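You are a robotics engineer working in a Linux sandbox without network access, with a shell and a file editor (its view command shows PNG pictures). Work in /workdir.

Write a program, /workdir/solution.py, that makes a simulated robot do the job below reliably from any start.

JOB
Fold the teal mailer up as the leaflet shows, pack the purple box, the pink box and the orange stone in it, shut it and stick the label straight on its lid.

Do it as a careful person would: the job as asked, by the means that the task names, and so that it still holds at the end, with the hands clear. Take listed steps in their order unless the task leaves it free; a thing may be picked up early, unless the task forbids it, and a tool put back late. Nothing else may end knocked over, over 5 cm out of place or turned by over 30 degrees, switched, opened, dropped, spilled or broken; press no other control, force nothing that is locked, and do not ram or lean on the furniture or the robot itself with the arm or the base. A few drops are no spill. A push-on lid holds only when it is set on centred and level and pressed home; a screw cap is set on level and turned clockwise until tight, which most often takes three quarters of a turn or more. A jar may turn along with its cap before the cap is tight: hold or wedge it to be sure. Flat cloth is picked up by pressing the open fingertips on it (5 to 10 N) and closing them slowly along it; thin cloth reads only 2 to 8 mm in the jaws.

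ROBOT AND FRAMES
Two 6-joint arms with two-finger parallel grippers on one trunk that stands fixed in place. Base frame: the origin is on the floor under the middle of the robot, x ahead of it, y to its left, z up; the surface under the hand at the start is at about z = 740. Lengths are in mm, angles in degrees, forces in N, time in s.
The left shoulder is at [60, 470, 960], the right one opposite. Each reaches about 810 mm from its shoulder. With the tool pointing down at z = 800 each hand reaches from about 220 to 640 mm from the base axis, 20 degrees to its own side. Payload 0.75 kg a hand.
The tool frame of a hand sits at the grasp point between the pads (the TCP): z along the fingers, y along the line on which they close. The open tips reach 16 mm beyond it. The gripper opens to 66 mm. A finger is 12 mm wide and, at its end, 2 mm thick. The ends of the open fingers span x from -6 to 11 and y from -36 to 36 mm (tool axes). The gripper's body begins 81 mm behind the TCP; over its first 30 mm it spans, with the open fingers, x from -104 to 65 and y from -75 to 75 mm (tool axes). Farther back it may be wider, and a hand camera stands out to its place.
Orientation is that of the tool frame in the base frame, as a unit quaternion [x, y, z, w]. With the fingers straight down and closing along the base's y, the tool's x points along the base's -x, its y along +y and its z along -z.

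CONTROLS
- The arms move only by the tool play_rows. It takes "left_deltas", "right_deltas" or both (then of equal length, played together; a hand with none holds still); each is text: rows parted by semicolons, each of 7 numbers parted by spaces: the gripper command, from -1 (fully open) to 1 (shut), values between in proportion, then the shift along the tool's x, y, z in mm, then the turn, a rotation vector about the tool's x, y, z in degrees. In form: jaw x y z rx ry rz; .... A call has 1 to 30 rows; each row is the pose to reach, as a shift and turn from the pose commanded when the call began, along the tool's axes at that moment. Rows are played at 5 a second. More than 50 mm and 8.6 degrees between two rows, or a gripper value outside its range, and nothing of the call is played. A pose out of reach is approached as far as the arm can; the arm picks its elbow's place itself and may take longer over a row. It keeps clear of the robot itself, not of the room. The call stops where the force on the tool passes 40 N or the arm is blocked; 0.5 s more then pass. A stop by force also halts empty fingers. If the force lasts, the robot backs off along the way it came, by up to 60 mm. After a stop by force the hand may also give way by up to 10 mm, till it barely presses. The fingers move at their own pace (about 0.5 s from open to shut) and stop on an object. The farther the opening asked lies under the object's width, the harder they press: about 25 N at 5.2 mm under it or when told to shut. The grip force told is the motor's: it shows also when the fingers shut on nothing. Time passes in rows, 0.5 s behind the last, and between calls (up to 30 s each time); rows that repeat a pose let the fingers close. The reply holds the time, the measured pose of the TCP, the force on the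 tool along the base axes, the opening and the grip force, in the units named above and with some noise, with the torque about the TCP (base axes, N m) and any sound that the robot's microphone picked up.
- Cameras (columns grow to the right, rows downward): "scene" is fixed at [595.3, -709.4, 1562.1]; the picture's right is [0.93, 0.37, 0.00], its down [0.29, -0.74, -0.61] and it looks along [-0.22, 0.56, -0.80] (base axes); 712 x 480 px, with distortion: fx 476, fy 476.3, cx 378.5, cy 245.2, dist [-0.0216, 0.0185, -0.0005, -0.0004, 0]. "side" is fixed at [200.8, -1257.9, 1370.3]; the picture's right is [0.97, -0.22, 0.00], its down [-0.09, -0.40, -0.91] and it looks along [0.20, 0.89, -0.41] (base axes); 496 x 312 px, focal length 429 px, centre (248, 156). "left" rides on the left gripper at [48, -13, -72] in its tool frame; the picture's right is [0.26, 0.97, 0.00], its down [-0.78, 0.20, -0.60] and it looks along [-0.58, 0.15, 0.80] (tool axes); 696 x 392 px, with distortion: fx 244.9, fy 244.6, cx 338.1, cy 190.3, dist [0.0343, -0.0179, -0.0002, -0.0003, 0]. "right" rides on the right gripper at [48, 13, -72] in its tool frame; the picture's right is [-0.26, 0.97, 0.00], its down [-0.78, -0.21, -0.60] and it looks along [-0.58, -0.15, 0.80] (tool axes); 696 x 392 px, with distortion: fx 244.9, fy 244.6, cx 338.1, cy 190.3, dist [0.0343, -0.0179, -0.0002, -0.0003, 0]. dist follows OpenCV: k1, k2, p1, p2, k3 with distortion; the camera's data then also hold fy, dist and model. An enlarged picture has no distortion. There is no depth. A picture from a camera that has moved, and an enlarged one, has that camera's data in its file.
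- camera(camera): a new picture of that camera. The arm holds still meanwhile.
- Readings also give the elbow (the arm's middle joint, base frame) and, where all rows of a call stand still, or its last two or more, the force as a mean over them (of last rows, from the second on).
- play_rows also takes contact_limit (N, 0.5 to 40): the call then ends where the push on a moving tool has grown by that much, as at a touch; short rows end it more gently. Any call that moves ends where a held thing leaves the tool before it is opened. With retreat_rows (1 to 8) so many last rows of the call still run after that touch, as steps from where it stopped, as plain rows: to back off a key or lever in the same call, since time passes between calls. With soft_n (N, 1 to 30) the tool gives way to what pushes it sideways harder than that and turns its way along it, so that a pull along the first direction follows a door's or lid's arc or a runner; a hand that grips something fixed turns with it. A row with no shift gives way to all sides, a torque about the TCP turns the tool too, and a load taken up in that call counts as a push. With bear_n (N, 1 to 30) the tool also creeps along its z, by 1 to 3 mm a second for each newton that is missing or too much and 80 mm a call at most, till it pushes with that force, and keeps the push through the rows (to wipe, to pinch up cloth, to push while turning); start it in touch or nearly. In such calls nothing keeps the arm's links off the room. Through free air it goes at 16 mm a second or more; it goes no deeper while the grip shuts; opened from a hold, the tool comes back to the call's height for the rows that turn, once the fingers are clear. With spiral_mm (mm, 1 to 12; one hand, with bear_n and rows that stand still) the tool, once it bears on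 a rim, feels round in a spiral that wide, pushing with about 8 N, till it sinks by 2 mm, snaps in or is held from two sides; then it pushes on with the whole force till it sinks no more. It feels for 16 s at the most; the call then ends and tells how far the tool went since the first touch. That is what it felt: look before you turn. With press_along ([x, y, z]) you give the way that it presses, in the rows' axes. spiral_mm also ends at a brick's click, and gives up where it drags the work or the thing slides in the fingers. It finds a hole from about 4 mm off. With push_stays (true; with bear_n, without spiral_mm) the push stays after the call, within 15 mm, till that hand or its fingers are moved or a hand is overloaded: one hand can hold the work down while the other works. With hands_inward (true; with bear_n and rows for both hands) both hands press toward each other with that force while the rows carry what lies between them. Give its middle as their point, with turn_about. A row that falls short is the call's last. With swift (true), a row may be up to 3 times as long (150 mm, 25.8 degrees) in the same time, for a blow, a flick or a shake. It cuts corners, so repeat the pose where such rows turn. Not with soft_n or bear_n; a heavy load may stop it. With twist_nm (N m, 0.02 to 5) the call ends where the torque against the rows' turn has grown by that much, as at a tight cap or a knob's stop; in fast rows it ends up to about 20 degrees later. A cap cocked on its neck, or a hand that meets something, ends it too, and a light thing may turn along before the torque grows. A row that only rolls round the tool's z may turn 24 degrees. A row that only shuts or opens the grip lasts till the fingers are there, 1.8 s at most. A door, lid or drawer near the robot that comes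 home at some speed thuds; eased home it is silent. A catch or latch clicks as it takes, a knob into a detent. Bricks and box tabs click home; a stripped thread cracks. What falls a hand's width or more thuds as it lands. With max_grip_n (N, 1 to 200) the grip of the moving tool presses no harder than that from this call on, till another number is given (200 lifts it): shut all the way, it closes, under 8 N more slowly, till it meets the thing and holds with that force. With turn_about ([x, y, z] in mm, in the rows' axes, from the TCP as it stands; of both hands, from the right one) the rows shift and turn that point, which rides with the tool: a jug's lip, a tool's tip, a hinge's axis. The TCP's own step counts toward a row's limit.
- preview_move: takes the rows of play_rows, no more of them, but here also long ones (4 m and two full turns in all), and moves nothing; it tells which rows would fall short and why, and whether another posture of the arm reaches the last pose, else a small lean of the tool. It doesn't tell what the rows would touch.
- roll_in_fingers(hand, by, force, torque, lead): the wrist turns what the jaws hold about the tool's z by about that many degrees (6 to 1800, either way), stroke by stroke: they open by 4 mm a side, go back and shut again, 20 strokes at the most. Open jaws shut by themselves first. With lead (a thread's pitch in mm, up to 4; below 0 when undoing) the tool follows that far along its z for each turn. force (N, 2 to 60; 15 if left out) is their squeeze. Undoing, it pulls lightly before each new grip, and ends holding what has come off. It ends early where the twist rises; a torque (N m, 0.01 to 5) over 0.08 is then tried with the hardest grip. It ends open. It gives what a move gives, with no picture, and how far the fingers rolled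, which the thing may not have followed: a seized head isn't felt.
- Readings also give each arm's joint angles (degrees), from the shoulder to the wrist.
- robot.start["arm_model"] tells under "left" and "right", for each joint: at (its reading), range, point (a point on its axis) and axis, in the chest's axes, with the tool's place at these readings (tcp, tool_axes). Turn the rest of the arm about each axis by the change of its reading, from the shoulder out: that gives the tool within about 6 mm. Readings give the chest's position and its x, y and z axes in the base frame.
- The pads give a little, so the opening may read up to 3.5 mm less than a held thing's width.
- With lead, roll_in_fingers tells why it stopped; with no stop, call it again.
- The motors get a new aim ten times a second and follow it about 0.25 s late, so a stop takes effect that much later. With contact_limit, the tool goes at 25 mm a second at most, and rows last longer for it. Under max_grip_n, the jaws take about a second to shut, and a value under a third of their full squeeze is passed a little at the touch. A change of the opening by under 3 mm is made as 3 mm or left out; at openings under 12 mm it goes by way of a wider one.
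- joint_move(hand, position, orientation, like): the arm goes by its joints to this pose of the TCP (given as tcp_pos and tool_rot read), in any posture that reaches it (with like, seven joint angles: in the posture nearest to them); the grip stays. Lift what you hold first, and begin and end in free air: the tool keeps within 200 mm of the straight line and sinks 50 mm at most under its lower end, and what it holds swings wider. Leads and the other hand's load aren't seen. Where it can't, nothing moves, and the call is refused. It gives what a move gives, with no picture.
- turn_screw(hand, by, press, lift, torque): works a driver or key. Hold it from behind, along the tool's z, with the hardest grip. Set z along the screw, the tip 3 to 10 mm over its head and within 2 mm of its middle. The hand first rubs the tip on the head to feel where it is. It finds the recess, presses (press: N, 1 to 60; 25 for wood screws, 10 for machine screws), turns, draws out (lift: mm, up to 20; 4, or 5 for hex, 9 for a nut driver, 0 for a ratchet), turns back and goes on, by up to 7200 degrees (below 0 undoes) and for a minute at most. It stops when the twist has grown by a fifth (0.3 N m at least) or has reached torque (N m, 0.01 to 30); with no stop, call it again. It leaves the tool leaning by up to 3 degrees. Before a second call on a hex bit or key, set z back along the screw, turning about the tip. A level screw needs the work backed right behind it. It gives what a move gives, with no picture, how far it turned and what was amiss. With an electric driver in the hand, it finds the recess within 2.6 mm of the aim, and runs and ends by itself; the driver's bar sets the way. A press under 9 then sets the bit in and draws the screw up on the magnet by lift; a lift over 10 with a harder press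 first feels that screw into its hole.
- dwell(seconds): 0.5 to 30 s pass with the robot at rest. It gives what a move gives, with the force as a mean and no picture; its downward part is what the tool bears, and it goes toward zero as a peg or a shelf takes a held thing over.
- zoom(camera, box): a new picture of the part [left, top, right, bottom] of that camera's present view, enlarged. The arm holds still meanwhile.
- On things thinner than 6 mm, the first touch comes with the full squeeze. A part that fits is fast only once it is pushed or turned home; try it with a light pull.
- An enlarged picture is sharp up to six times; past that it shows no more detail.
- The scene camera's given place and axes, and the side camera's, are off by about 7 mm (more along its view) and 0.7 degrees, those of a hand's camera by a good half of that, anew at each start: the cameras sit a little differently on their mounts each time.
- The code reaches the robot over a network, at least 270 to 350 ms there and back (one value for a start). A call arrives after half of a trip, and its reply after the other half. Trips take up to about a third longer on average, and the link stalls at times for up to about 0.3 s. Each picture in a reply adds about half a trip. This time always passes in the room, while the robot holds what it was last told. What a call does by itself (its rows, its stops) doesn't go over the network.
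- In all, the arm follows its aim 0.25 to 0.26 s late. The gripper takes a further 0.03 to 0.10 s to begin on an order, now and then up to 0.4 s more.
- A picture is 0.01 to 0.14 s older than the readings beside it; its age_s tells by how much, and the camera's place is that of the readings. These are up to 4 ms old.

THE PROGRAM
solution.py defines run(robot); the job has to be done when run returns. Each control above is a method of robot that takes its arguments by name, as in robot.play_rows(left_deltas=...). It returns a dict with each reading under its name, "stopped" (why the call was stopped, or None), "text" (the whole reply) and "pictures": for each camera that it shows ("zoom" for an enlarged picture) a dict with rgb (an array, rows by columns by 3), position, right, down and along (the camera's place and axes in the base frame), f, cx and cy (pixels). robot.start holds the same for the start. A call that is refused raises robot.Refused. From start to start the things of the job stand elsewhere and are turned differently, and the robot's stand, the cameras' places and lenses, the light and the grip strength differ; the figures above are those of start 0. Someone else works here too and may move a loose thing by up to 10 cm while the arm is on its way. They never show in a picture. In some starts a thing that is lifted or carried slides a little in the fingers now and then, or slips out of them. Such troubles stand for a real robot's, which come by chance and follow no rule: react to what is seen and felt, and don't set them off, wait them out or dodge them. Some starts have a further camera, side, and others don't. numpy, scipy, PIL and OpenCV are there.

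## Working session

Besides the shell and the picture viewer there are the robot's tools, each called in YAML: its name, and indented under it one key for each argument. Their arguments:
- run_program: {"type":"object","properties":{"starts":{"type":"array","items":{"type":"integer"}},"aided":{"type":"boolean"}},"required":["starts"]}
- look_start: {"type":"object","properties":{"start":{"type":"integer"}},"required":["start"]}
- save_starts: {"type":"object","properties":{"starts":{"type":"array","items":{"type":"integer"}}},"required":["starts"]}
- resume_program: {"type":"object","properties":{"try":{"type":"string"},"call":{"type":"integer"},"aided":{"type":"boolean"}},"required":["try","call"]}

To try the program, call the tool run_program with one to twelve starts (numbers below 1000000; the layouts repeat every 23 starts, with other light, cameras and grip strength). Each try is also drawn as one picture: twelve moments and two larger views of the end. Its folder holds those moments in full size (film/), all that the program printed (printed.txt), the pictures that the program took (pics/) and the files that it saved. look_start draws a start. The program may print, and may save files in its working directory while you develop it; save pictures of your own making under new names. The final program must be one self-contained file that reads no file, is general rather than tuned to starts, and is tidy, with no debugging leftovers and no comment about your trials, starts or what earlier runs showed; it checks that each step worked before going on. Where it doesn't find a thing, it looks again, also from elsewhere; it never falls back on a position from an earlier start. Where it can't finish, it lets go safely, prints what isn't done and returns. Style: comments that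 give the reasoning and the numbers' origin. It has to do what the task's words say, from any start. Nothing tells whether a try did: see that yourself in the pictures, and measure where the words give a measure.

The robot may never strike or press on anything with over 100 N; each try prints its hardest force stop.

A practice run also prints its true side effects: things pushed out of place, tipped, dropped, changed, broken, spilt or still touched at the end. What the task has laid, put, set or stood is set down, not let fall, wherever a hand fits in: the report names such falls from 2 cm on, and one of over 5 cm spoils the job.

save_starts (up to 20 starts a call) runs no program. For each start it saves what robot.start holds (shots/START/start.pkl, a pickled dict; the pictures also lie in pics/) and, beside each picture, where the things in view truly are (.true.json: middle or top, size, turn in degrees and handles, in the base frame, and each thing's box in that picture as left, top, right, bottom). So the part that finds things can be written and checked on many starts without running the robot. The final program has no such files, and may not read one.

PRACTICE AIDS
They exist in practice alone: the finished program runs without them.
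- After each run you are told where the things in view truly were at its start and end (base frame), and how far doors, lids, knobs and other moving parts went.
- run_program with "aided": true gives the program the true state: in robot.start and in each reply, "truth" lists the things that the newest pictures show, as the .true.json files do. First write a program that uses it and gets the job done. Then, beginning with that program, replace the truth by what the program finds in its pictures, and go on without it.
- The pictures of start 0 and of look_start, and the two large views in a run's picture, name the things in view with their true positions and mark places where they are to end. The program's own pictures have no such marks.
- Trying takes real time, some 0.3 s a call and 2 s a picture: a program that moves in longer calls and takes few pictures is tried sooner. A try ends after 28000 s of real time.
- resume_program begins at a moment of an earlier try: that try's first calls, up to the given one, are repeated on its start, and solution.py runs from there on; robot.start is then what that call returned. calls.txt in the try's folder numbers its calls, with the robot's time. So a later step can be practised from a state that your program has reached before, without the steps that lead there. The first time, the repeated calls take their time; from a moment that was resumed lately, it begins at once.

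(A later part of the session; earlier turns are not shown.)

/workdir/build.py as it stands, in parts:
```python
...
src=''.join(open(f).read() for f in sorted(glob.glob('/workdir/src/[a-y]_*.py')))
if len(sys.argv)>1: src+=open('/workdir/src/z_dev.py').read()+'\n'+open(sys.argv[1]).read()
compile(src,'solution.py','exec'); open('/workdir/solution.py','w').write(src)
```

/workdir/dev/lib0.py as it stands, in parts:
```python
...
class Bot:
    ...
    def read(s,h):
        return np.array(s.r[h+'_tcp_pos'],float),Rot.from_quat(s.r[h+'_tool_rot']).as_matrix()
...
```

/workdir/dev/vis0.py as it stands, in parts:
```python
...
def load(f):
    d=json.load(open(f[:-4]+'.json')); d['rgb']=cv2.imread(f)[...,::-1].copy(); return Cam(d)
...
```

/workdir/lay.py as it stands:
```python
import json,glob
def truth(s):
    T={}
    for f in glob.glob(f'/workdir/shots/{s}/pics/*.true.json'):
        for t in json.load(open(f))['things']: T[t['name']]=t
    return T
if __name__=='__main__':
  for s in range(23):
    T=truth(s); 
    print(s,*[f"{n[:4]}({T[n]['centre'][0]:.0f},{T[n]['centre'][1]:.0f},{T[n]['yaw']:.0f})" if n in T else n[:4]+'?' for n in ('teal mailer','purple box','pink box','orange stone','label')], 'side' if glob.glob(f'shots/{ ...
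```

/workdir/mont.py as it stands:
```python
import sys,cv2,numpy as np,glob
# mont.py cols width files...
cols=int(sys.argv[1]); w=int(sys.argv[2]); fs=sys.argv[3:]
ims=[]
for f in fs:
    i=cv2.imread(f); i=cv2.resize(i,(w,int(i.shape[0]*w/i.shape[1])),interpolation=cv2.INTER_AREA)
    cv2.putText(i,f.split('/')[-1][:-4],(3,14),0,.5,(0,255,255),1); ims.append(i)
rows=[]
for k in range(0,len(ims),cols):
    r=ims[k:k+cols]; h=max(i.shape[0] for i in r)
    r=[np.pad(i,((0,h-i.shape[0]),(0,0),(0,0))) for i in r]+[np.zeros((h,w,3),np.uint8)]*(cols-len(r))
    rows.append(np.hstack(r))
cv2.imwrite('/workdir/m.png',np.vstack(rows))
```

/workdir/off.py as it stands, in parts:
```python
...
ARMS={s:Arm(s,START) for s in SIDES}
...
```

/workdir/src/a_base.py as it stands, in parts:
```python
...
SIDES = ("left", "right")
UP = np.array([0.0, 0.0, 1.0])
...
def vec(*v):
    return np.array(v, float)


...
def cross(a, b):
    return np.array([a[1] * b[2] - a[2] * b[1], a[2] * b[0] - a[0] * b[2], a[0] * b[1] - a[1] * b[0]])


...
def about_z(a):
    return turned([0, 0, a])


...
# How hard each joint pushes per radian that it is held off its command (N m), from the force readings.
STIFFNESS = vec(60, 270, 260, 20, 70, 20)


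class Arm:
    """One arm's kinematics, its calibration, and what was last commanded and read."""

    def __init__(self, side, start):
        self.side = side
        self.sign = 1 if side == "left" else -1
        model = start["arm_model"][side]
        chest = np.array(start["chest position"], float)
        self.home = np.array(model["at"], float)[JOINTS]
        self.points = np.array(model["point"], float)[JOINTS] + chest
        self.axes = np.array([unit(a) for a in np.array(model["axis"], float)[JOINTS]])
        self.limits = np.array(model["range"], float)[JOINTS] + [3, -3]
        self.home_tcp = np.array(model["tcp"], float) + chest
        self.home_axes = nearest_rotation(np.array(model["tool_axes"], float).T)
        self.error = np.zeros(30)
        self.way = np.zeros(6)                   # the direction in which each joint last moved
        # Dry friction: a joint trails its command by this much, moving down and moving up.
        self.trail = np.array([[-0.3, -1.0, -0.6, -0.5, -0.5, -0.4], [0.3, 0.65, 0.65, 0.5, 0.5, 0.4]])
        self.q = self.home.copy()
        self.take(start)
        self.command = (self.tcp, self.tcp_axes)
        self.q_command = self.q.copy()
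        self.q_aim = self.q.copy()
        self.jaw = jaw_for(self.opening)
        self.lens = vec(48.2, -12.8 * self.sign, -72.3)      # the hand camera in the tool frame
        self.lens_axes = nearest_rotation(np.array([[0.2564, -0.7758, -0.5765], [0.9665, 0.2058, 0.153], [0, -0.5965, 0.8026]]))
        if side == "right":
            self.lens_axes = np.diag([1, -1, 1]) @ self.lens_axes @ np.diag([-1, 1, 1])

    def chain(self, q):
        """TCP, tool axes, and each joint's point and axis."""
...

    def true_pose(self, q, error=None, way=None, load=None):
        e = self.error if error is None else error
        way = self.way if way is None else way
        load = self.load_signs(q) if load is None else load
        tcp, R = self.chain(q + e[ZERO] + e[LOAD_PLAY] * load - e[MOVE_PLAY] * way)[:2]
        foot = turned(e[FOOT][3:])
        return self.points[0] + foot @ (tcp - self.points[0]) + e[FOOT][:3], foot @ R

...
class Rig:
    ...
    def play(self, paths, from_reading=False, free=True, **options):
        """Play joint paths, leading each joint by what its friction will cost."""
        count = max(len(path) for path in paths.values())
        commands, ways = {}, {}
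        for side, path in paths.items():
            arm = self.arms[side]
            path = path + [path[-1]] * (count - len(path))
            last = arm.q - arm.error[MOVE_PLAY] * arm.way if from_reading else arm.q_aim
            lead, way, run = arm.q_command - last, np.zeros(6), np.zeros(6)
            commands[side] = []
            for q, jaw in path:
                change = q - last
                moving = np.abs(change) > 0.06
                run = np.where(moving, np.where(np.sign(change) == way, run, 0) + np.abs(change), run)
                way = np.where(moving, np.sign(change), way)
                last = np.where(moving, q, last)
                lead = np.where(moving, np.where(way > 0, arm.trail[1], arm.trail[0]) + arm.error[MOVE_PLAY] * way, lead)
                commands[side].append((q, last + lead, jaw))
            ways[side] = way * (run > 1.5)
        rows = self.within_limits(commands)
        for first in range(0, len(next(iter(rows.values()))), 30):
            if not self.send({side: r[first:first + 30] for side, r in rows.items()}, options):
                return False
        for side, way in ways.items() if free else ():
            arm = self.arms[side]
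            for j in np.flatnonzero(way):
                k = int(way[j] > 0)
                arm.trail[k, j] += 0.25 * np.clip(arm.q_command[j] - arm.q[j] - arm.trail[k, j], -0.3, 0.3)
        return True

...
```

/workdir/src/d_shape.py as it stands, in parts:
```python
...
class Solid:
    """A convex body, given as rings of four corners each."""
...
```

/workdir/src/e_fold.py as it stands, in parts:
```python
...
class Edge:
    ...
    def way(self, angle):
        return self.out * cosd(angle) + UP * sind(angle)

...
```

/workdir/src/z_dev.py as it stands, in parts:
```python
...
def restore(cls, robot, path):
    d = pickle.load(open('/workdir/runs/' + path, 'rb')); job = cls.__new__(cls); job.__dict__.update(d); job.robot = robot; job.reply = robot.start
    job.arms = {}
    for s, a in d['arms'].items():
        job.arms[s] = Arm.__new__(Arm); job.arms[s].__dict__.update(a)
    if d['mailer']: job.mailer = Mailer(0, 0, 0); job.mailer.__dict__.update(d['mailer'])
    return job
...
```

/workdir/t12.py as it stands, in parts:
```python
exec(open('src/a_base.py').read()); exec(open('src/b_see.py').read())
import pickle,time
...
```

```bash
cd /workdir; python3 lay.py; ls runs; ls start0/pics; ls runs/036_start22 runs/036_start22/pics | head -60
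```

```text
0 teal(381,49,-98) purp(580,199,20) pink(355,-234,34) oran(581,-182,150) labe(453,-355,-90) side
1 teal(351,30,-58) purp(395,362,-48) pink(281,-380,-35) oran(314,-218,92) labe(472,-249,-108) side
2 teal(399,59,-20) purp(297,378,162) pink(260,-95,17) oran(294,-320,62) labe(442,-296,-88) side
3 teal(376,25,-98) purp(508,326,2) pink(448,-295,95) oran(545,-173,-21) labe(529,-357,-110) side
4 teal(301,-17,-107) purp(244,231,1) pink(230,-417,86) oran(429,-262,146) labe(331,-420,-68) side
5 teal(394,-1,12) purp(337,313,18) pink(319,-443,2) oran(356,-308,-178) labe(438,-372,-74) side
6 teal(424,191,-52) purp(380,442,-11) pink(350,-108,-104) oran(436,-104,-16) labe(427,-298,-99) side
7 teal(303,18,-108) purp(400,328,-10) pink(293,-352,-120) oran(288,-235,48) labe(408,-267,-109) side
8 teal(323,133,-91) purp(458,416,160) pink(297,-286,-3) oran(535,-92,90) labe(421,-211,-90) side
9 teal(437,146,69) purp(372,387,77) pink(305,-273,-58) oran(419,-168,-131) labe(422,-352,-85) side
10 teal(344,-70,-93) purp(391,240,153) pink(262,-416,25) oran(324,-319,-69) labe(447,-293,-100) side
11 teal(446,136,117) purp(401,390,118) pink(369,-229,36) oran(436,-375,-9) labe(542,-172,-80) side
12 teal(325,-34,-79) purp(369,262,164) pink(334,-389,-89) oran(340,-503,-156) labe(474,-346,-102) side
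13 teal(348,19,-62) purp(394,367,179) pink(472,-389,47) oran(338,-230,-71) labe(494,-239,-88) side
14 teal(290,113,-97) purp(358,374,8) pink(250,-313,132) oran(405,-95,164) labe(346,-230,-98) side
15 teal(362,59,-66) purp(357,342,98) pink(302,-375,-5) oran(325,-241,-36) labe(490,-303,-64) side
16 teal(411,126,-68) purp(503,397,-157) pink(421,-117,-25) oran(579,-117,106) labe(515,-282,-84) side
17 teal(343,92,-67) purp(541,377,-80) pink(330,-287,38) oran(330,-158,5) labe(493,-103,-88) side
18 teal(358,-63,-100) purp(313,223,40) pink(338,-461,-130) oran(319,-571,-67) labe(430,-477,-97) side
19 teal(365,91,-89) purp(353,401,27) pink(457,-286,51) oran(309,-181,44) labe(477,-117,-101) side
20 teal(345,138,52) purp(347,383,129) pink(371,-79,-77) oran(351,-309,-117) labe(443,-279,-85) side
21 teal(319,-85,-80) purp(374,215,131) pink(237,-374,144) oran(352,-450,-17) labe(455,-327,-90) side
22 teal(352,-22,-92) purp(481,242,-166) pink(259,-388,-93) oran(404,-512,-100) labe(342,-363,-90) side
003_start2
004_start0
005_start8
006_start3
007_start3
008_start22
009_start22
010_start22
011_start22
012_start22
013_start22
014_start22
015_start22
016_start22
017_start22
018_start22
019_start22
020_start22
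021_start22
022_start22
023_start22
024_start22
025_start22
026_start22
027_start22
028_start22
029_start22
030_start22
031_start22
032_start22
033_start22
034_start22
035_start22
036_start22
037_start22
000_left.json
000_left.png
000_right.json
000_right.png
000_scene.json
000_scene.png
000_side.json
000_side.png
runs/036_start22:
calls.txt
ck_flat.pkl
ck_front.pkl
film
film.png
log.txt
pics
printed.txt
s
solution.py

runs/036_start22/pics:
085_left.json
085_left.png
087_left.json
087_left.png
097_left.json
097_left.png
100_left.json
100_left.png
102_left.json
102_left.png
115_right.json
115_right.png
119_right.json
119_right.png
121_zoom.json
121_zoom.png
136_right.json
136_right.png
139_right.json
139_right.png
142_zoom.json
142_zoom.png
146_right.json
146_right.png
149_zoom.json
149_zoom.png
154_right.json
154_right.png
158_right.json
158_right.png
160_zoom.json
160_zoom.png
171_left.json
171_left.png
174_zoom.json
174_zoom.png
180_left.json
180_left.png
184_left.json
184_left.png
186_zoom.json
186_zoom.png
191_zoom.json
191_zoom.png
```

View /workdir/start0/pics/000_scene.png

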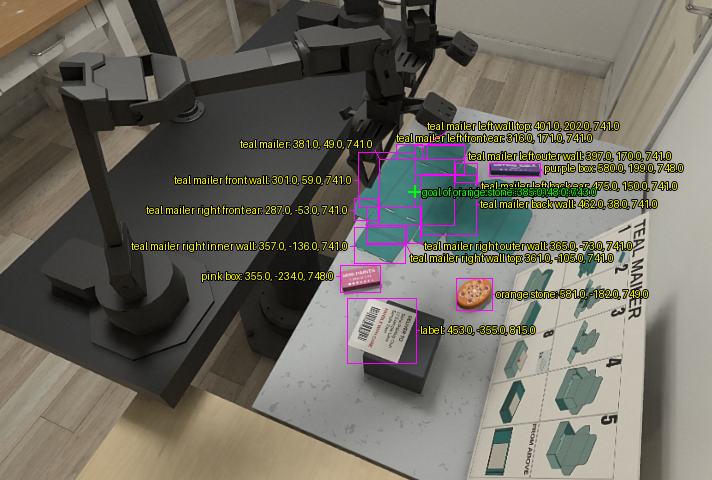

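```bash
cd /workdir; cut -c1-260 runs/036_start22/log.txt; python3 mont.py 4 400 runs/036_start22/s/*.png; python3 - <<'E'
import pickle
T=pickle.load(open('truths.pkl','rb'))
for k,v in list(T[22].items()) if isinstance(T[22],dict) else enumerate(T[22]): print(v)
E
```

```text
   best left 21.5 room 30 gap 33 at [-109.   74.    4.] z [0.05, 0.5, -0.86] x [-0.0, -0.9, -0.5]
60 down A [-142.6   74.7    3.8] B [-76.7  73.1   6.8] F [-2.5 -3.1 18.1] o 66.0 0.1 other 2
61 in A [-143.    74.9    3.7] B [-78.9  73.6   6.2] F [-4.7 -4.1 15.5] o 64.2 3.7 other 3
62 up A [-130.6   72.7   32.4] B [-78.6  71.9   6. ] F [-5.4 -2.7 12.5] o 58.4 1.7 other 2
63 up T: [391.0, -4.0, 742.0] -88.0 0 {'Lback ear': 38}
65 raked T: [392.0, -5.0, 742.0] -88.0 0 {'Lback ear': 14}
   best left 0.3 room 59 gap 49 at [-150.   75.    4.] z [0.5, 0.0, -0.87] x [0.0, -1.0, 0.0]
   best right 0.3 room 32 gap 22 at [70. 30.  5.] z [-0.34, 0.26, -0.91] x [0.7, -0.6, -0.4]
68 press A [69.7 26.4  5.4] B [69.7 26.4  5.4] F [ 1.8 -2.5 12.4] o 0.0 22.7 other 4
   best left 0.3 room 59 gap 25 at [-150.   75.    4.] z [0.5, 0.0, -0.87] x [0.0, -1.0, 0.0]
72 under A [-143.    77.5    0.2] B [-143.    77.5    0.2] F [-10.4  -7.6  10.5] o 0.0 22.9 other 17
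73 under T: [394.0, -3.0, 741.0] -88.0 0 {'Lback ear': 14}
74 peak A [-64.7  75.   11.7] B [-64.7  75.   11.7] F [-4.6 -3.8  3.7] o 0.0 22.7 other 15
75 peak T: [397.0, -2.0, 741.0] -90.0 0 {'Lback ear': 163}
77 ear T: [397.0, -2.0, 741.0] -90.0 0 {'Lback ear': 88}
   best right 8.7 room 65 gap 16 at [  38. -120.    4.] z [0.0, 0.31, -0.95] x [1.0, 0.0, 0.0]
   best left 3.0 room 23 gap 18 at [-90.  84.  34.] z [0.0, 0.0, -1.0] x [0.0, -1.0, 0.0]
83 pinch A [-92.   83.7  32.8] B [-90.2  83.7  32.8] F [-3.6 -5.3  0.4] o 1.8 29.2 other 2
   best right 8.7 room 65 gap 16 at [  38. -120.    4.] z [0.0, 0.31, -0.95] x [1.0, 0.0, 0.0]
  ! 86 ["right hand out of reach, approached as far as the arm can: row 2 (row 2: the arm would meet the robot's body; short by 10.0 mm and 0.0 degrees)"]
87 under A [  34.9 -107.4    3.8] B [  34.9 -107.4    3.8] F [ 4.7 -4.   2.2] o 0.0 22.3 other 3
88 under T: [401.0, 1.0, 758.0] -89.0 7 {'Router': 2, 'Rfront ear': 4, 'Lback ear': 86, 'back': -4}
90 peak A [ 37.1 -40.1   6.4] B [ 37.1 -40.1   6.4] F [ 16.1 -16.4   3.9] o 0.0 22.1 other 15
91 peak T: [459.0, 24.0, 742.0] -75.0 1 {'Linner': 2, 'Rfront ear': 1, 'Lwall top': 2, 'Louter': 5, 'front': 6, 'Lback ear': 93, 'back': 2}
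93 front T: [405.0, -1.0, 742.0] -88.0 0 {'Lback ear': 91, 'Llid wing': 1}
CHECKPOINT front call 95
   best right 0.2 room 48 gap 49 at [150.  75.   4.] z [-0.5, -0.0, -0.87] x [0.0, -1.0, -0.0]
   best right 0.1 room 69 gap 50 at [112. -77.  37.] z [0.0, 0.0, -1.0] x [0.7, -0.7, 0.0]
   best left 5.4 room 51 gap 19 at [-65. -53.  41.] z [0.5, -0.0, -0.87] x [-0.9, 0.0, -0.5]
99 pinch A [-65.6 -50.8  39.2] B [-65.6 -50.8  39.2] F [ 0.3 -0.3 -3. ] o 0.0 22.5 other 2
   best right 0.2 room 48 gap 46 at [150.  75.   4.] z [-0.5, -0.0, -0.87] x [0.0, -1.0, -0.0]
104 under A [134.1  76.4   3.8] B [134.1  76.4   3.8] F [ 2.3 -5.1  1.5] o 0.0 22.8 other 4
105 under T: [405.0, 1.0, 742.0] -88.0 0 {}
107 peak A [60.2 74.7 17.6] B [60.2 74.7 17.6] F [ 3.1 -4.7  2.1] o 0.0 22.5 other 2
108 peak T: [405.0, 1.0, 742.0] -88.0 0 {}
110 ear T: [405.0, 1.0, 742.0] -88.0 0 {'Lback ear': 88}
   best right 0.6 room 68 gap 18 at [112. -77.  37.] z [0.0, 0.0, -1.0] x [0.7, -0.7, 0.0]
113 peak A [ 68.8 -29.4  36.2] B [ 68.8 -29.4  36.2] F [ 5.2 -3.9  0.8] o 0.0 22.3 other 2
114 peak T: [405.0, 1.0, 742.0] -88.0 0 {}
116 fear T: [405.0, 1.0, 742.0] -88.0 0 {'Lback ear': 88}
   best right 0.4 room 83 gap 40 at [225.  25.   4.] z [-0.5, -0.0, -0.87] x [0.0, -1.0, -0.0]
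  ! 119 ['stops so far: 1, the hardest at 48 N', 'stopped in row 4 (right hand): the force on the tool passed its limit at 48 N (the readings are from after the stop); the commanded pose is now the measured one']
  ! 120 ['stops so far: 2, the hardest at 48 N', 'stopped in row 8 (right hand): the force on the tool passed its limit at 44 N (the readings are from after the stop); the commanded pose is now the measured one']
120 under A [228.2  42.7  36.2] B [228.2  42.7  36.2] F [0.2 1.4 5.4] o 0.0 0.0 other 1
121 under T: [405.0, 1.0, 742.0] -88.0 0 {'Lback ear': 88}
  ! 122 ['stops so far: 3, the hardest at 48 N', 'stopped in row 4 (right hand): the force on the tool passed its limit at 44 N (the readings are from after the stop); the commanded pose is now the measured one']
  ! 123 ['stops so far: 4, the hardest at 48 N', 'stopped in row 5 (right hand): the force on the tool passed its limit at 46 N (the readings are from after the stop); the commanded pose is now the measured one']
123 peak A [228.5  47.1  35.8] B [228.5  47.1  35.8] F [0.  0.7 3.3] o 0.0 0.0 other 2
124 peak T: [405.0, 1.0, 742.0] -88.0 0 {'Lback ear': 88}
126 side T: [405.0, 1.0, 742.0] -88.0 0 {'Lback ear': 88}
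   best left 0.2 room 71 gap 46 at [-112.  -77.   37.] z [0.0, 0.0, -1.0] x [-0.7, -0.7, 0.0]
   best right 5.4 room 61 gap 28 at [ 65. -53.  41.] z [-0.5, -0.0, -0.87] x [-0.9, -0.0, 0.5]
132 pinch A [ 63.5 -51.1  44.4] B [ 63.5 -51.1  44.4] F [ 0.6 -3.3  2.1] o 0.0 22.4 other 4
   best left 0.2 room 71 gap 28 at [-112.  -77.   37.] z [0.0, 0.0, -1.0] x [-0.7, -0.7, 0.0]
135 peak A [-64.  -29.8  41.2] B [-64.  -29.8  41.2] F [-6.8 -4.1  1.3] o 0.0 22.7 other 4
136 peak T: [405.0, 1.0, 742.0] -88.0 0 {'Lback ear': 88}
138 fear T: [405.0, 1.0, 742.0] -88.0 0 {'Lback ear': 88}
   best left 0.4 room 70 gap 40 at [-225.   25.    4.] z [0.5, 0.0, -0.87] x [0.0, -1.0, 0.0]
143 under A [-205.9   27.8    7.9] B [-205.9   27.8    7.9] F [-1.9 -3.6  2.2] o 0.0 22.6 other 3
144 under T: [405.0, 1.0, 742.0] -88.0 0 {'Lback ear': 88}
146 peak A [-186.8   26.3   57.1] B [-186.8   26.3   57.1] F [-0.3 -0.3 -3.1] o 0.0 22.8 other 1
147 peak T: [405.0, 1.0, 742.0] -88.0 0 {'Lback ear': 88}
149 side T: [405.0, 1.0, 742.0] -88.0 0 {'Lback ear': 88}
153 end T: [405.0, 1.0, 742.0] -88.0 0 {}
CHECKPOINT flat call 153
{'name': 'teal mailer', 'centre': [352.0, -22.0, 741.0], 'size': [186.0, 105.0, 3.0], 'yaw': -92.0, 'tilt': 0, 'foot_top_z': [740.0, 743.0], 'box': [222, 24, 359, 134]}
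{'name': 'purple box', 'centre': [481.0, 242.0, 748.0], 'size': [118.0, 28.0, 16.0], 'yaw': -166.0, 'tilt': 0, 'foot_top_z': [740.0, 756.0], 'box': [403, 188, 412, 213]}
{'name': 'teal mailer inside', 'top': [356.0, -22.0, 743.0], 'size': [142.0, 78.0], 'yaw': -92.0}
{'name': 'pink box', 'centre': [259.0, -388.0, 748.0], 'size': [78.0, 40.0, 16.0], 'yaw': -93.0, 'tilt': 0, 'foot_top_z': [740.0, 756.0], 'box': [-13, -51, 20, -27]}
{'name': 'orange stone', 'centre': [404.0, -512.0, 749.0], 'size': [53.0, 83.0, 18.0], 'yaw': -100.0, 'tilt': 0, 'foot_top_z': [740.0, 758.0], 'box': [-65, 34, -43, 85]}
{'name': 'label', 'centre': [342.0, -363.0, 815.0], 'size': [100.0, 92.0, 0.0], 'yaw': -90.0, 'tilt': 0, 'foot_top_z': [814.0, 816.0], 'box': [-65, -46, 33, 88]}
{'name': 'label feeder', 'centre': [379.0, -364.0, 777.0], 'size': [120.0, 118.0, 75.0], 'yaw': -90.0, 'tilt': 0, 'foot_top_z': [740.0, 815.0], 'box': [-71, -9, 91, 122]}
{'name': 'teal mailer right inner wall', 'centre': [347.0, -209.0, 741.0], 'handles': [[346.0, -229.0, 741.0]], 'moves': 'turns', 'axis': [-1.0, 0.03, 0.0], 'pivot': [348.0, -180.0, 741.0], 'now': 0.0, 'shut_open': [90.0, 0.0], 'box': [117, -1, 176, 91]}
{'name': 'teal mailer front wall', 'centre': [271.0, -20.0, 741.0], 'moves': 'turns', 'axis': [0.03, 1.0, 0.0], 'pivot': [299.0, -21.0, 741.0], 'now': -0.0, 'shut_open': [90.0, 0.0], 'box': [224, -32, 371, 67]}
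{'name': 'teal mailer right wall top', 'centre': [348.0, -177.0, 741.0], 'moves': 'turns', 'axis': [-1.0, 0.03, 0.0], 'pivot': [348.0, -173.0, 741.0], 'now': 0.0, 'shut_open': [90.0, 0.0], 'box': [168, 11, 181, 93]}
{'name': 'teal mailer left front ear', 'centre': [275.0, 93.0, 741.0], 'handles': [[279.0, 110.0, 741.0]], 'moves': 'turns', 'axis': [1.0, -0.03, 0.0], 'pivot': [272.0, 70.0, 741.0], 'now': -0.0, 'shut_open': [90.0, 0.0], 'box': [357, 21, 400, 74]}
{'name': 'teal mailer left outer wall', 'centre': [355.0, 100.0, 741.0], 'moves': 'turns', 'axis': [1.0, -0.03, 0.0], 'pivot': [354.0, 71.0, 741.0], 'now': -0.0, 'shut_open': [90.0, 0.0], 'box': [339, 67, 397, 143]}
{'name': 'teal mailer right outer wall', 'centre': [349.0, -145.0, 741.0], 'moves': 'turns', 'axis': [-1.0, 0.03, 0.0], 'pivot': [349.0, -115.0, 741.0], 'now': -0.0, 'shut_open': [90.0, 0.0], 'box': [172, 9, 223, 105]}
{'name': 'teal mailer left wall top', 'centre': [356.0, 133.0, 741.0], 'moves': 'turns', 'axis': [1.0, -0.03, 0.0], 'pivot': [356.0, 129.0, 741.0], 'now': 0.0, 'shut_open': [90.0, 0.0], 'box': [373, 81, 399, 141]}
{'name': 'teal mailer right front ear', 'centre': [269.0, -133.0, 741.0], 'handles': [[272.0, -150.0, 741.0]], 'moves': 'turns', 'axis': [-1.0, 0.03, 0.0], 'pivot': [267.0, -110.0, 741.0], 'now': -0.0, 'shut_open': [90.0, 0.0], 'box': [182, -35, 226, 23]}
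{'name': 'teal mailer back wall', 'centre': [434.0, -24.0, 741.0], 'moves': 'turns', 'axis': [-0.03, -1.0, 0.0], 'pivot': [404.0, -24.0, 741.0], 'now': -0.0, 'shut_open': [90.0, 0.0], 'box': [224, 106, 338, 163]}
```

View /workdir/m.png

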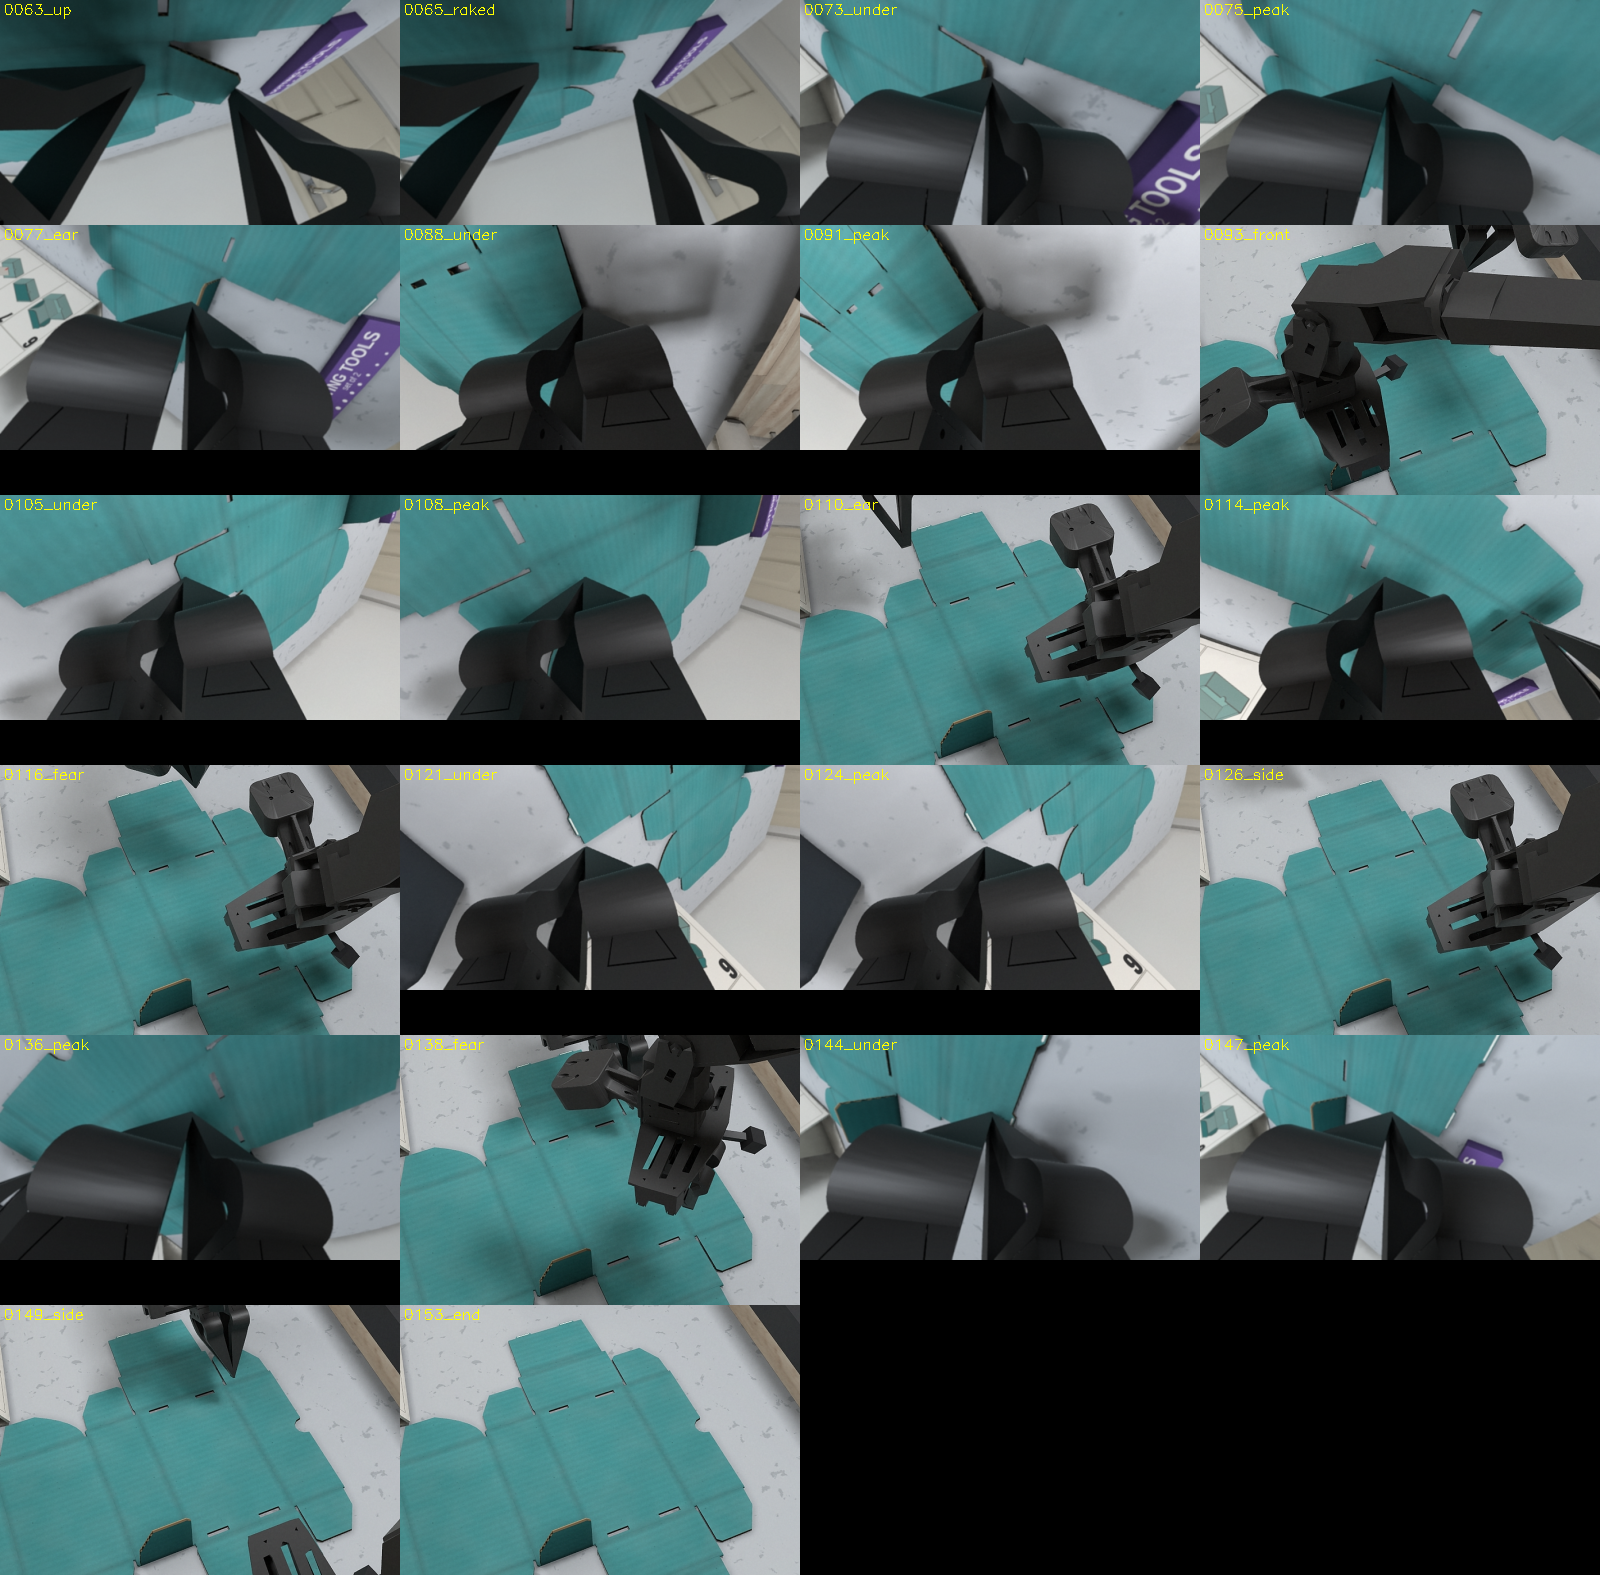

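```bash
cd /workdir; ls -t *.py | head -5; cat t15.py; echo; cat t14.py | head -40
```

```text
t.py
solution.py
x.py
dry.py
t15.py
exec(open('off.py').read())
np.set_printoptions(precision=2)
D=pickle.load(open('runs/022_start22/K.pkl','rb'))
G={}
for side,k,q,dq,F,M in D: G.setdefault((side,k),[]).append((q,dq,F,M))
eq=[]
for key,g in G.items():
    a=ARMS[key[0]]; q,dq,F,M=map(np.array,zip(*g)); t,R,P,A=a.chain(q.mean(0)); Jv=np.cross(A,(t-P)/1000)
    X=np.c_[np.radians(dq),np.ones(len(dq))]; B,*_=np.linalg.lstsq(X,np.c_[F,M],rcond=None); e=np.c_[F,M]-X@B
    if key[0]=='left': print(key,'rms',e.std(0),'dq rng',dq.min(0),dq.max(0)); print(np.c_[B[:6],Jv,A]); print('tau/dq',-(np.c_[Jv,A]@B[:6].T).round())

exec(open('off.py').read())
np.set_printoptions(precision=2)
def pad(m,p,out,lean,slant,roll,o=66):
    out=vec(*out,0); z=-UP*cosd(lean)-out*sind(lean); y=out*cosd(lean)-UP*sind(lean)
    Q=turned(out*slant); z,y=Q@z,Q@y
    R=m.axes@tool_axes(z,y*roll)
    return m.at(*p)-m.axes@y*o/2,R,o
for x0,y0 in ((380,0),(380,80),(400,40)):
    m=Mailer(x0,y0,-90); print('---',x0,y0)
    for side,s in (('left',-1),('right',1)):
      for name,p,out,lean,sl in (('ear',(s*140,74,0),(s,0),8,0),('earend',(s*52,74,8),(s,0),35,0),('side',(s*215,0,0),(s,0),8,0),('front',(s*45,-110,0),(0,-1),8,-s*15),('frontend',(s*45,-8,8),(0,-1),30,-s*15),('wing',(s*132,173,0),(s,0),8,s*20)):
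        for roll in (1,-1):
            t,R,o=pad(m,p,out,lean,sl,roll); q,miss=ik(side,t,R)
            if roll==1: C=m.axes.T@ARMS[side].compliance(q)[0]@m.axes
            print(name,roll,'camdir',(m.axes.T@R[:,0]).round(1),report(side,m,t,R,o), C[np.triu_indices(3)] if roll==1 and y0==0 else '')
```

```bash
cd /workdir; cat t.py; cat off.py | head -20
```

```text
exec(open('off.py').read())
np.set_printoptions(precision=2)
D,A=pickle.load(open('runs/037_start22/D.pkl','rb'))
W,H=330,200; im=np.full((H*4,W*6,3),255,np.uint8)
for k,s in enumerate(SIDES):
  a=ARMS[s]; a.__dict__.update(A[s]); DD=[d for d in D if d['side']==s]
  RES=np.full((len(DD),6),np.nan)
  for j in range(6):
    X=[];Y=[];I=[]
    for i,d in enumerate(DD):
      c=np.vstack([d['c0'],d['cmd']])[:,j]; dc=np.diff(c); dc=dc[np.abs(dc)>1e-3]
      if not len(dc): continue
      sg=np.sign(dc[-1]); run=0
      for v in dc[::-1]:
        if np.sign(v)!=sg: break
        run+=abs(v)
      if (d['q'][j]-d['q0'][j])*sg<.3 or (run<abs(dc).sum()-1e-6 and run<2.5): continue
      tcp,R,P,ax=a.chain(d['q'])
      # gravity: upper arm, forearm, hand
      ms=[(1,.8,(P[1]+P[2])/2),(2,.8,(P[2]+P[4])/2),(5,1.0,tcp-110*R[:,2]-10*R[:,0])]
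      g=sum(m*9.81*np.cross(c_-P[j],-UP)@ax[j]/1000 for n,m,c_ in ms if j<=n)
      X.append([1,sg,g,sg*abs(g)]); Y.append(c[-1]-d['q'][j]); I.append(i)
    X=np.array(X);Y=np.array(Y); w=np.linalg.solve(X.T@X+1e-3*np.eye(4),X.T@Y); r=Y-X@w; RES[I,j]=r
    print(s,j,len(Y),w,'g',X[:,2].mean().round(2),X[:,2].std().round(2),'rms',r.std().round(3),'auto',np.corrcoef(r[1:],r[:-1])[0,1].round(2))
    q=np.array([DD[i]['q'][j] for i in I])
    for i,qq,rr,x in zip(I,q,r,X):
      col=(0,0,255) if x[1]>0 else (255,0,0)
      cv2.circle(im,(int(W*j+i*W/len(DD)),int(H*2*k+H/2-rr*150)),2,col,-1)
      cv2.circle(im,(int(W*j+5+(qq-q.min())/np.ptp(q)*(W-10)),int(H*(2*k+1)+H/2-rr*150)),2,col,-1)
  ok=~np.isnan(RES[:,[1,2,4]]).any(1); print(np.corrcoef(RES[ok][:,[1,2,4]].T))
for i in range(4):
  for v in (-.5,0,.5): cv2.line(im,(0,int(H*i+H/2-v*150)),(W*6,int(H*i+H/2-v*150)),(200,200,200) if v else (0,0,0))
for j in range(6): cv2.line(im,(W*j,0),(W*j,H*4),(0,0,0))
cv2.imwrite('m.png',im)
"""offline helpers: exec the sources, a fake robot for dry runs"""
import glob,pickle,os,sys
exec(''.join(open(f).read() for f in sorted(glob.glob('/workdir/src/[a-y]_*.py'))))
np.set_printoptions(precision=1, suppress=True, linewidth=220)
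START=pickle.load(open('/workdir/shots/0/start.pkl','rb'))
ARMS={s:Arm(s,START) for s in SIDES}
def ik(side,tip,R):
    a=ARMS[side]; best=None
    for q6 in (0,-120,120):
        q=a.home.copy(); q[5]=q6
        q,m=a.posture(tip,R,q)
        if best is None or m<best[1]-.5: best=(q,m)
    return best
def report(side,m,tip,R,o,other=None):
    q,miss=ik(side,tip,R); P=hand_points(tip,R,o); a=ARMS[side]
    far=P[np.linalg.norm(P-tip,axis=1)>45+o/2]
    card={n:hand_distance(tip,R,o,card_points(m,[n])).min()-1.5 for n in PANELS}
    s=f"{side[0]} q{q.round()} miss{miss:.0f} table{far[:,2].min()-740:.0f} plate{plate_distance(P).min():.0f} "+str({k:round(v) for k,v in card.items() if v<6})
    if other: s+=f" other{hand_distance(*other,P).min():.0f}"
    return s
```

```bash
cd /workdir; python3 t.py
```

```text
left 0 54 [-0.    0.09  0.    0.  ] g 0.0 0.0 rms 0.098 auto 0.23
left 1 75 [ 0.12  0.47 -0.15  0.04] g 7.98 1.16 rms 0.145 auto 0.02
left 2 80 [ 0.03  0.51 -0.14 -0.02] g 3.63 0.28 rms 0.277 auto 0.16
left 3 44 [ 0.04  0.1  -0.9   0.16] g -0.08 0.14 rms 0.146 auto -0.11
left 4 79 [ 0.02  0.21 -0.17 -0.02] g -0.04 0.21 rms 0.231 auto 0.17
left 5 64 [-0.05  0.19 -2.3  -1.45] g -0.0 0.02 rms 0.19 auto 0.12
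[[ 1.   -0.87  0.67]
 [-0.87  1.   -0.85]
 [ 0.67 -0.85  1.  ]]
right 0 65 [-0.02  0.14  0.    0.  ] g 0.0 0.0 rms 0.095 auto 0.01
right 1 74 [ 0.14  0.11 -0.15  0.09] g 8.13 1.05 rms 0.132 auto 0.2
right 2 83 [-0.95  1.17  0.12 -0.18] g 3.87 0.25 rms 0.266 auto 0.09
right 3 46 [-0.    0.13 -0.52  0.19] g 0.02 0.18 rms 0.177 auto 0.03
right 4 66 [ 0.07  0.34 -0.7  -0.7 ] g 0.14 0.12 rms 0.246 auto -0.15
right 5 71 [-0.    0.15 -2.37  1.19] g 0.0 0.02 rms 0.206 auto 0.14
[[ 1.   -0.77  0.49]
 [-0.77  1.   -0.67]
 [ 0.49 -0.67  1.  ]]
```

```bash
cd /workdir; python3 - <<'E'
import re
s=open('src/a_base.py').read()
s=s.replace('''STIFFNESS = vec(60, 270, 260, 20, 70, 20)
''','''STIFFNESS = vec(60, 270, 260, 20, 70, 20)
# A joint comes to rest this many degrees off its command: SAG for each N m of the arm's weight on it, and
# FRICTION, with 0.06 more for each N m, against its last motion. Fitted to readings after free moves.
SAG = vec(0, 0.134, 0.135, 0.7, 0.4, 0)
FRICTION = vec(0.11, 0.3, 0.25, 0.13, 0.22, 0.17)
''')
s=s.replace('''        # Dry friction: a joint trails its command by this much, moving down and moving up.
        self.trail = np.array([[-0.3, -1.0, -0.6, -0.5, -0.5, -0.4], [0.3, 0.65, 0.65, 0.5, 0.5, 0.4]])
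''','''        self.extra_lead = np.zeros((2, 6))       # learnt on top of sag and friction, moving down and moving up
''')
s=s.replace('''    def true_pose(self, q,''','''    def lead(self, q, way):
        """How far the command has to lie beyond the joint angles q, for joints that move this way."""
        tcp, R, points, axes = self.chain(q)
        # Upper arm, forearm and hand: the last joint that carries each, its weight in N, and its middle.
        parts = ((1, 8, (points[1] + points[2]) / 2), (2, 8, (points[2] + points[4]) / 2), (5, 10, tcp - R @ vec(10, 0, 110)))
        torque = sum((np.cross(middle - points, -UP) * axes).sum(1) * weight / 1000 * (np.arange(6) <= last) for last, weight, middle in parts)
        return way * (FRICTION + 0.06 * np.abs(torque)) - SAG * torque + np.where(way > 0, self.extra_lead[1], self.extra_lead[0])

    def true_pose(self, q,''')
s=s.replace('''np.where(way > 0, arm.trail[1], arm.trail[0]) + arm.error''','''arm.lead(q, way) + arm.error''')
s=s.replace('''            for j in np.flatnonzero(way):
                k = int(way[j] > 0)
                arm.trail[k, j] += 0.25 * np.clip(arm.q_command[j] - arm.q[j] - arm.trail[k, j], -0.3, 0.3)
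''','''            surprise = np.clip(arm.q_command - arm.q - arm.lead(arm.q, way), -0.5, 0.5)
            arm.extra_lead += 0.12 * surprise * np.array([way < 0, way > 0])
''')
open('src/a_base.py','w').write(s)
s=open('src/z_dev.py').read()
s=s.replace('''job.arms[s].__dict__.update(a)''','''job.arms[s].extra_lead = np.zeros((2, 6)); job.arms[s].__dict__.update(a)''')
s+='''
def block(x,y,yaw,sx,sy,z0,z1):
    Q=about_z(yaw); return Solid([[Q@vec(a*sx/2,b*sy/2,z)+vec(x,y,0) for a,b in ((-1,-1),(1,-1),(1,1),(-1,1))] for z in (z0,z1)])
def true_things(J,layout):
    T={t['name']:t for t in pickle.load(open('/workdir/truths.pkl','rb'))[layout]}
    f=T['label feeder']; l=T['label']
    J.things=[block(*f['centre'][:2],f['yaw'],120,118,740,816),block(*l['centre'][:2],l['yaw'],100,92,800,817)]
    for k in T:
        if 'leaflet' in k: f=T[k]; J.things.append(block(*f['centre'][:2],f['yaw'],*f['size'][:2],740,1005))
'''
open('src/z_dev.py','w').write(s)
E
python3 - <<'E'
import pickle
T=pickle.load(open('/workdir/truths.pkl','rb'))
for k in range(23): print(k,[(t['name'],t['centre'],t['size'],t['yaw']) for t in T[k] if 'mailer' not in t['name'] and t['name'] not in('label','purple box','pink box','orange stone','label feeder')],[t['size'] for t in T[k] if t['name'] in('label','purple box','pink box','orange stone','label feeder','teal mailer')] if k<3 else '')
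E
python3 - <<'E'
exec(open('/workdir/off.py').read())
for s in SIDES:
    a=ARMS[s]; print(np.round(a.error,1)[:3])
import pickle
d=pickle.load(open('/workdir/runs/026_start22/ck_placed.pkl','rb'))
for s in SIDES: print(np.round(d['arms'][s]['error'],2))
E
```

```text
[0. 0. 0.]
[0. 0. 0.]
[ 0.1  0.8 -0.8 -0.7  0.7 -1.3  0.   0.  -0.   0.   0.   0.3  0.   0.  -0.1 -0.2 -0.2 -0.   0.3  3.9  2.5 -0.1  0.  -0.  -4.   5.3  2.5  0.4  0.  -0.3]
[ 0.1  0.5 -0.6 -0.5  0.6  1.2  0.   0.  -0.  -0.1  0.1 -0.1 -0.  -0.  -0.1 -0.1 -0.2 -0.1 -0.3 -3.9  0.9  0.1  0.1  0.   0.7  4.2 -3.8 -0.8  0.3  0.6]Traceback (most recent call last):
  File "<stdin>", line 3, in <module>
TypeError: string indices must be integers, not 'str'
```

```bash
cd /workdir; cat lay.py; python3 - <<'E'
import pickle
T=pickle.load(open('/workdir/truths.pkl','rb'))
for k in range(23):
    D=T[k]
    print(k,[(n,t.get('centre'),t.get('size'),t.get('yaw')) for n,t in D.items() if 'mailer' not in n and n not in('label','purple box','pink box','orange stone')],[D[n]['size'] for n in ('label','purple box','pink box','orange stone','teal mailer') if n in D] if k<3 else '')
E
```

```text
import json,glob
def truth(s):
    T={}
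    for f in glob.glob(f'/workdir/shots/{s}/pics/*.true.json'):
        for t in json.load(open(f))['things']: T[t['name']]=t
    return T
if __name__=='__main__':
  for s in range(23):
    T=truth(s); 
    print(s,*[f"{n[:4]}({T[n]['centre'][0]:.0f},{T[n]['centre'][1]:.0f},{T[n]['yaw']:.0f})" if n in T else n[:4]+'?' for n in ('teal mailer','purple box','pink box','orange stone','label')], 'side' if glob.glob(f'shots/{s}/pics/*side.png') else '')
0 [] [[100.0, 92.0, 0.0], [118.0, 28.0, 16.0], [78.0, 40.0, 16.0], [53.0, 83.0, 18.0], [186.0, 105.0, 3.0]]
1 [('label feeder', [507.0, -260.0, 777.0], [120.0, 118.0, 75.0], -108.0)] [[100.0, 92.0, 0.0], [118.0, 28.0, 16.0], [78.0, 40.0, 16.0], [53.0, 83.0, 18.0], [186.0, 105.0, 3.0]]
2 [] [[100.0, 92.0, 0.0], [118.0, 28.0, 16.0], [78.0, 40.0, 16.0], [53.0, 83.0, 18.0], [186.0, 105.0, 3.0]]
3 [] 
4 [('label feeder', [365.0, -407.0, 777.0], [120.0, 118.0, 75.0], -68.0)] 
5 [('label feeder', [473.0, -362.0, 777.0], [120.0, 118.0, 75.0], -74.0)] 
6 [('label feeder', [463.0, -304.0, 777.0], [120.0, 118.0, 75.0], -99.0)] 
7 [('label feeder', [443.0, -280.0, 777.0], [120.0, 118.0, 75.0], -109.0)] 
8 [('label feeder', [458.0, -211.0, 777.0], [120.0, 118.0, 75.0], -90.0)] 
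9 [('label feeder', [458.0, -349.0, 777.0], [120.0, 118.0, 75.0], -85.0)] 
10 [('label feeder', [483.0, -300.0, 777.0], [120.0, 118.0, 75.0], -100.0)] 
11 [] 
12 [] 
13 [('label feeder', [531.0, -237.0, 777.0], [120.0, 118.0, 75.0], -88.0)] 
14 [('label feeder', [383.0, -235.0, 777.0], [120.0, 118.0, 75.0], -98.0)] 
15 [('label feeder', [524.0, -287.0, 777.0], [120.0, 118.0, 75.0], -64.0)] 
16 [] 
17 [] 
18 [] 
19 [] 
20 [] 
21 [] 
22 [('label feeder', [379.0, -364.0, 777.0], [120.0, 118.0, 75.0], -90.0)] 
```

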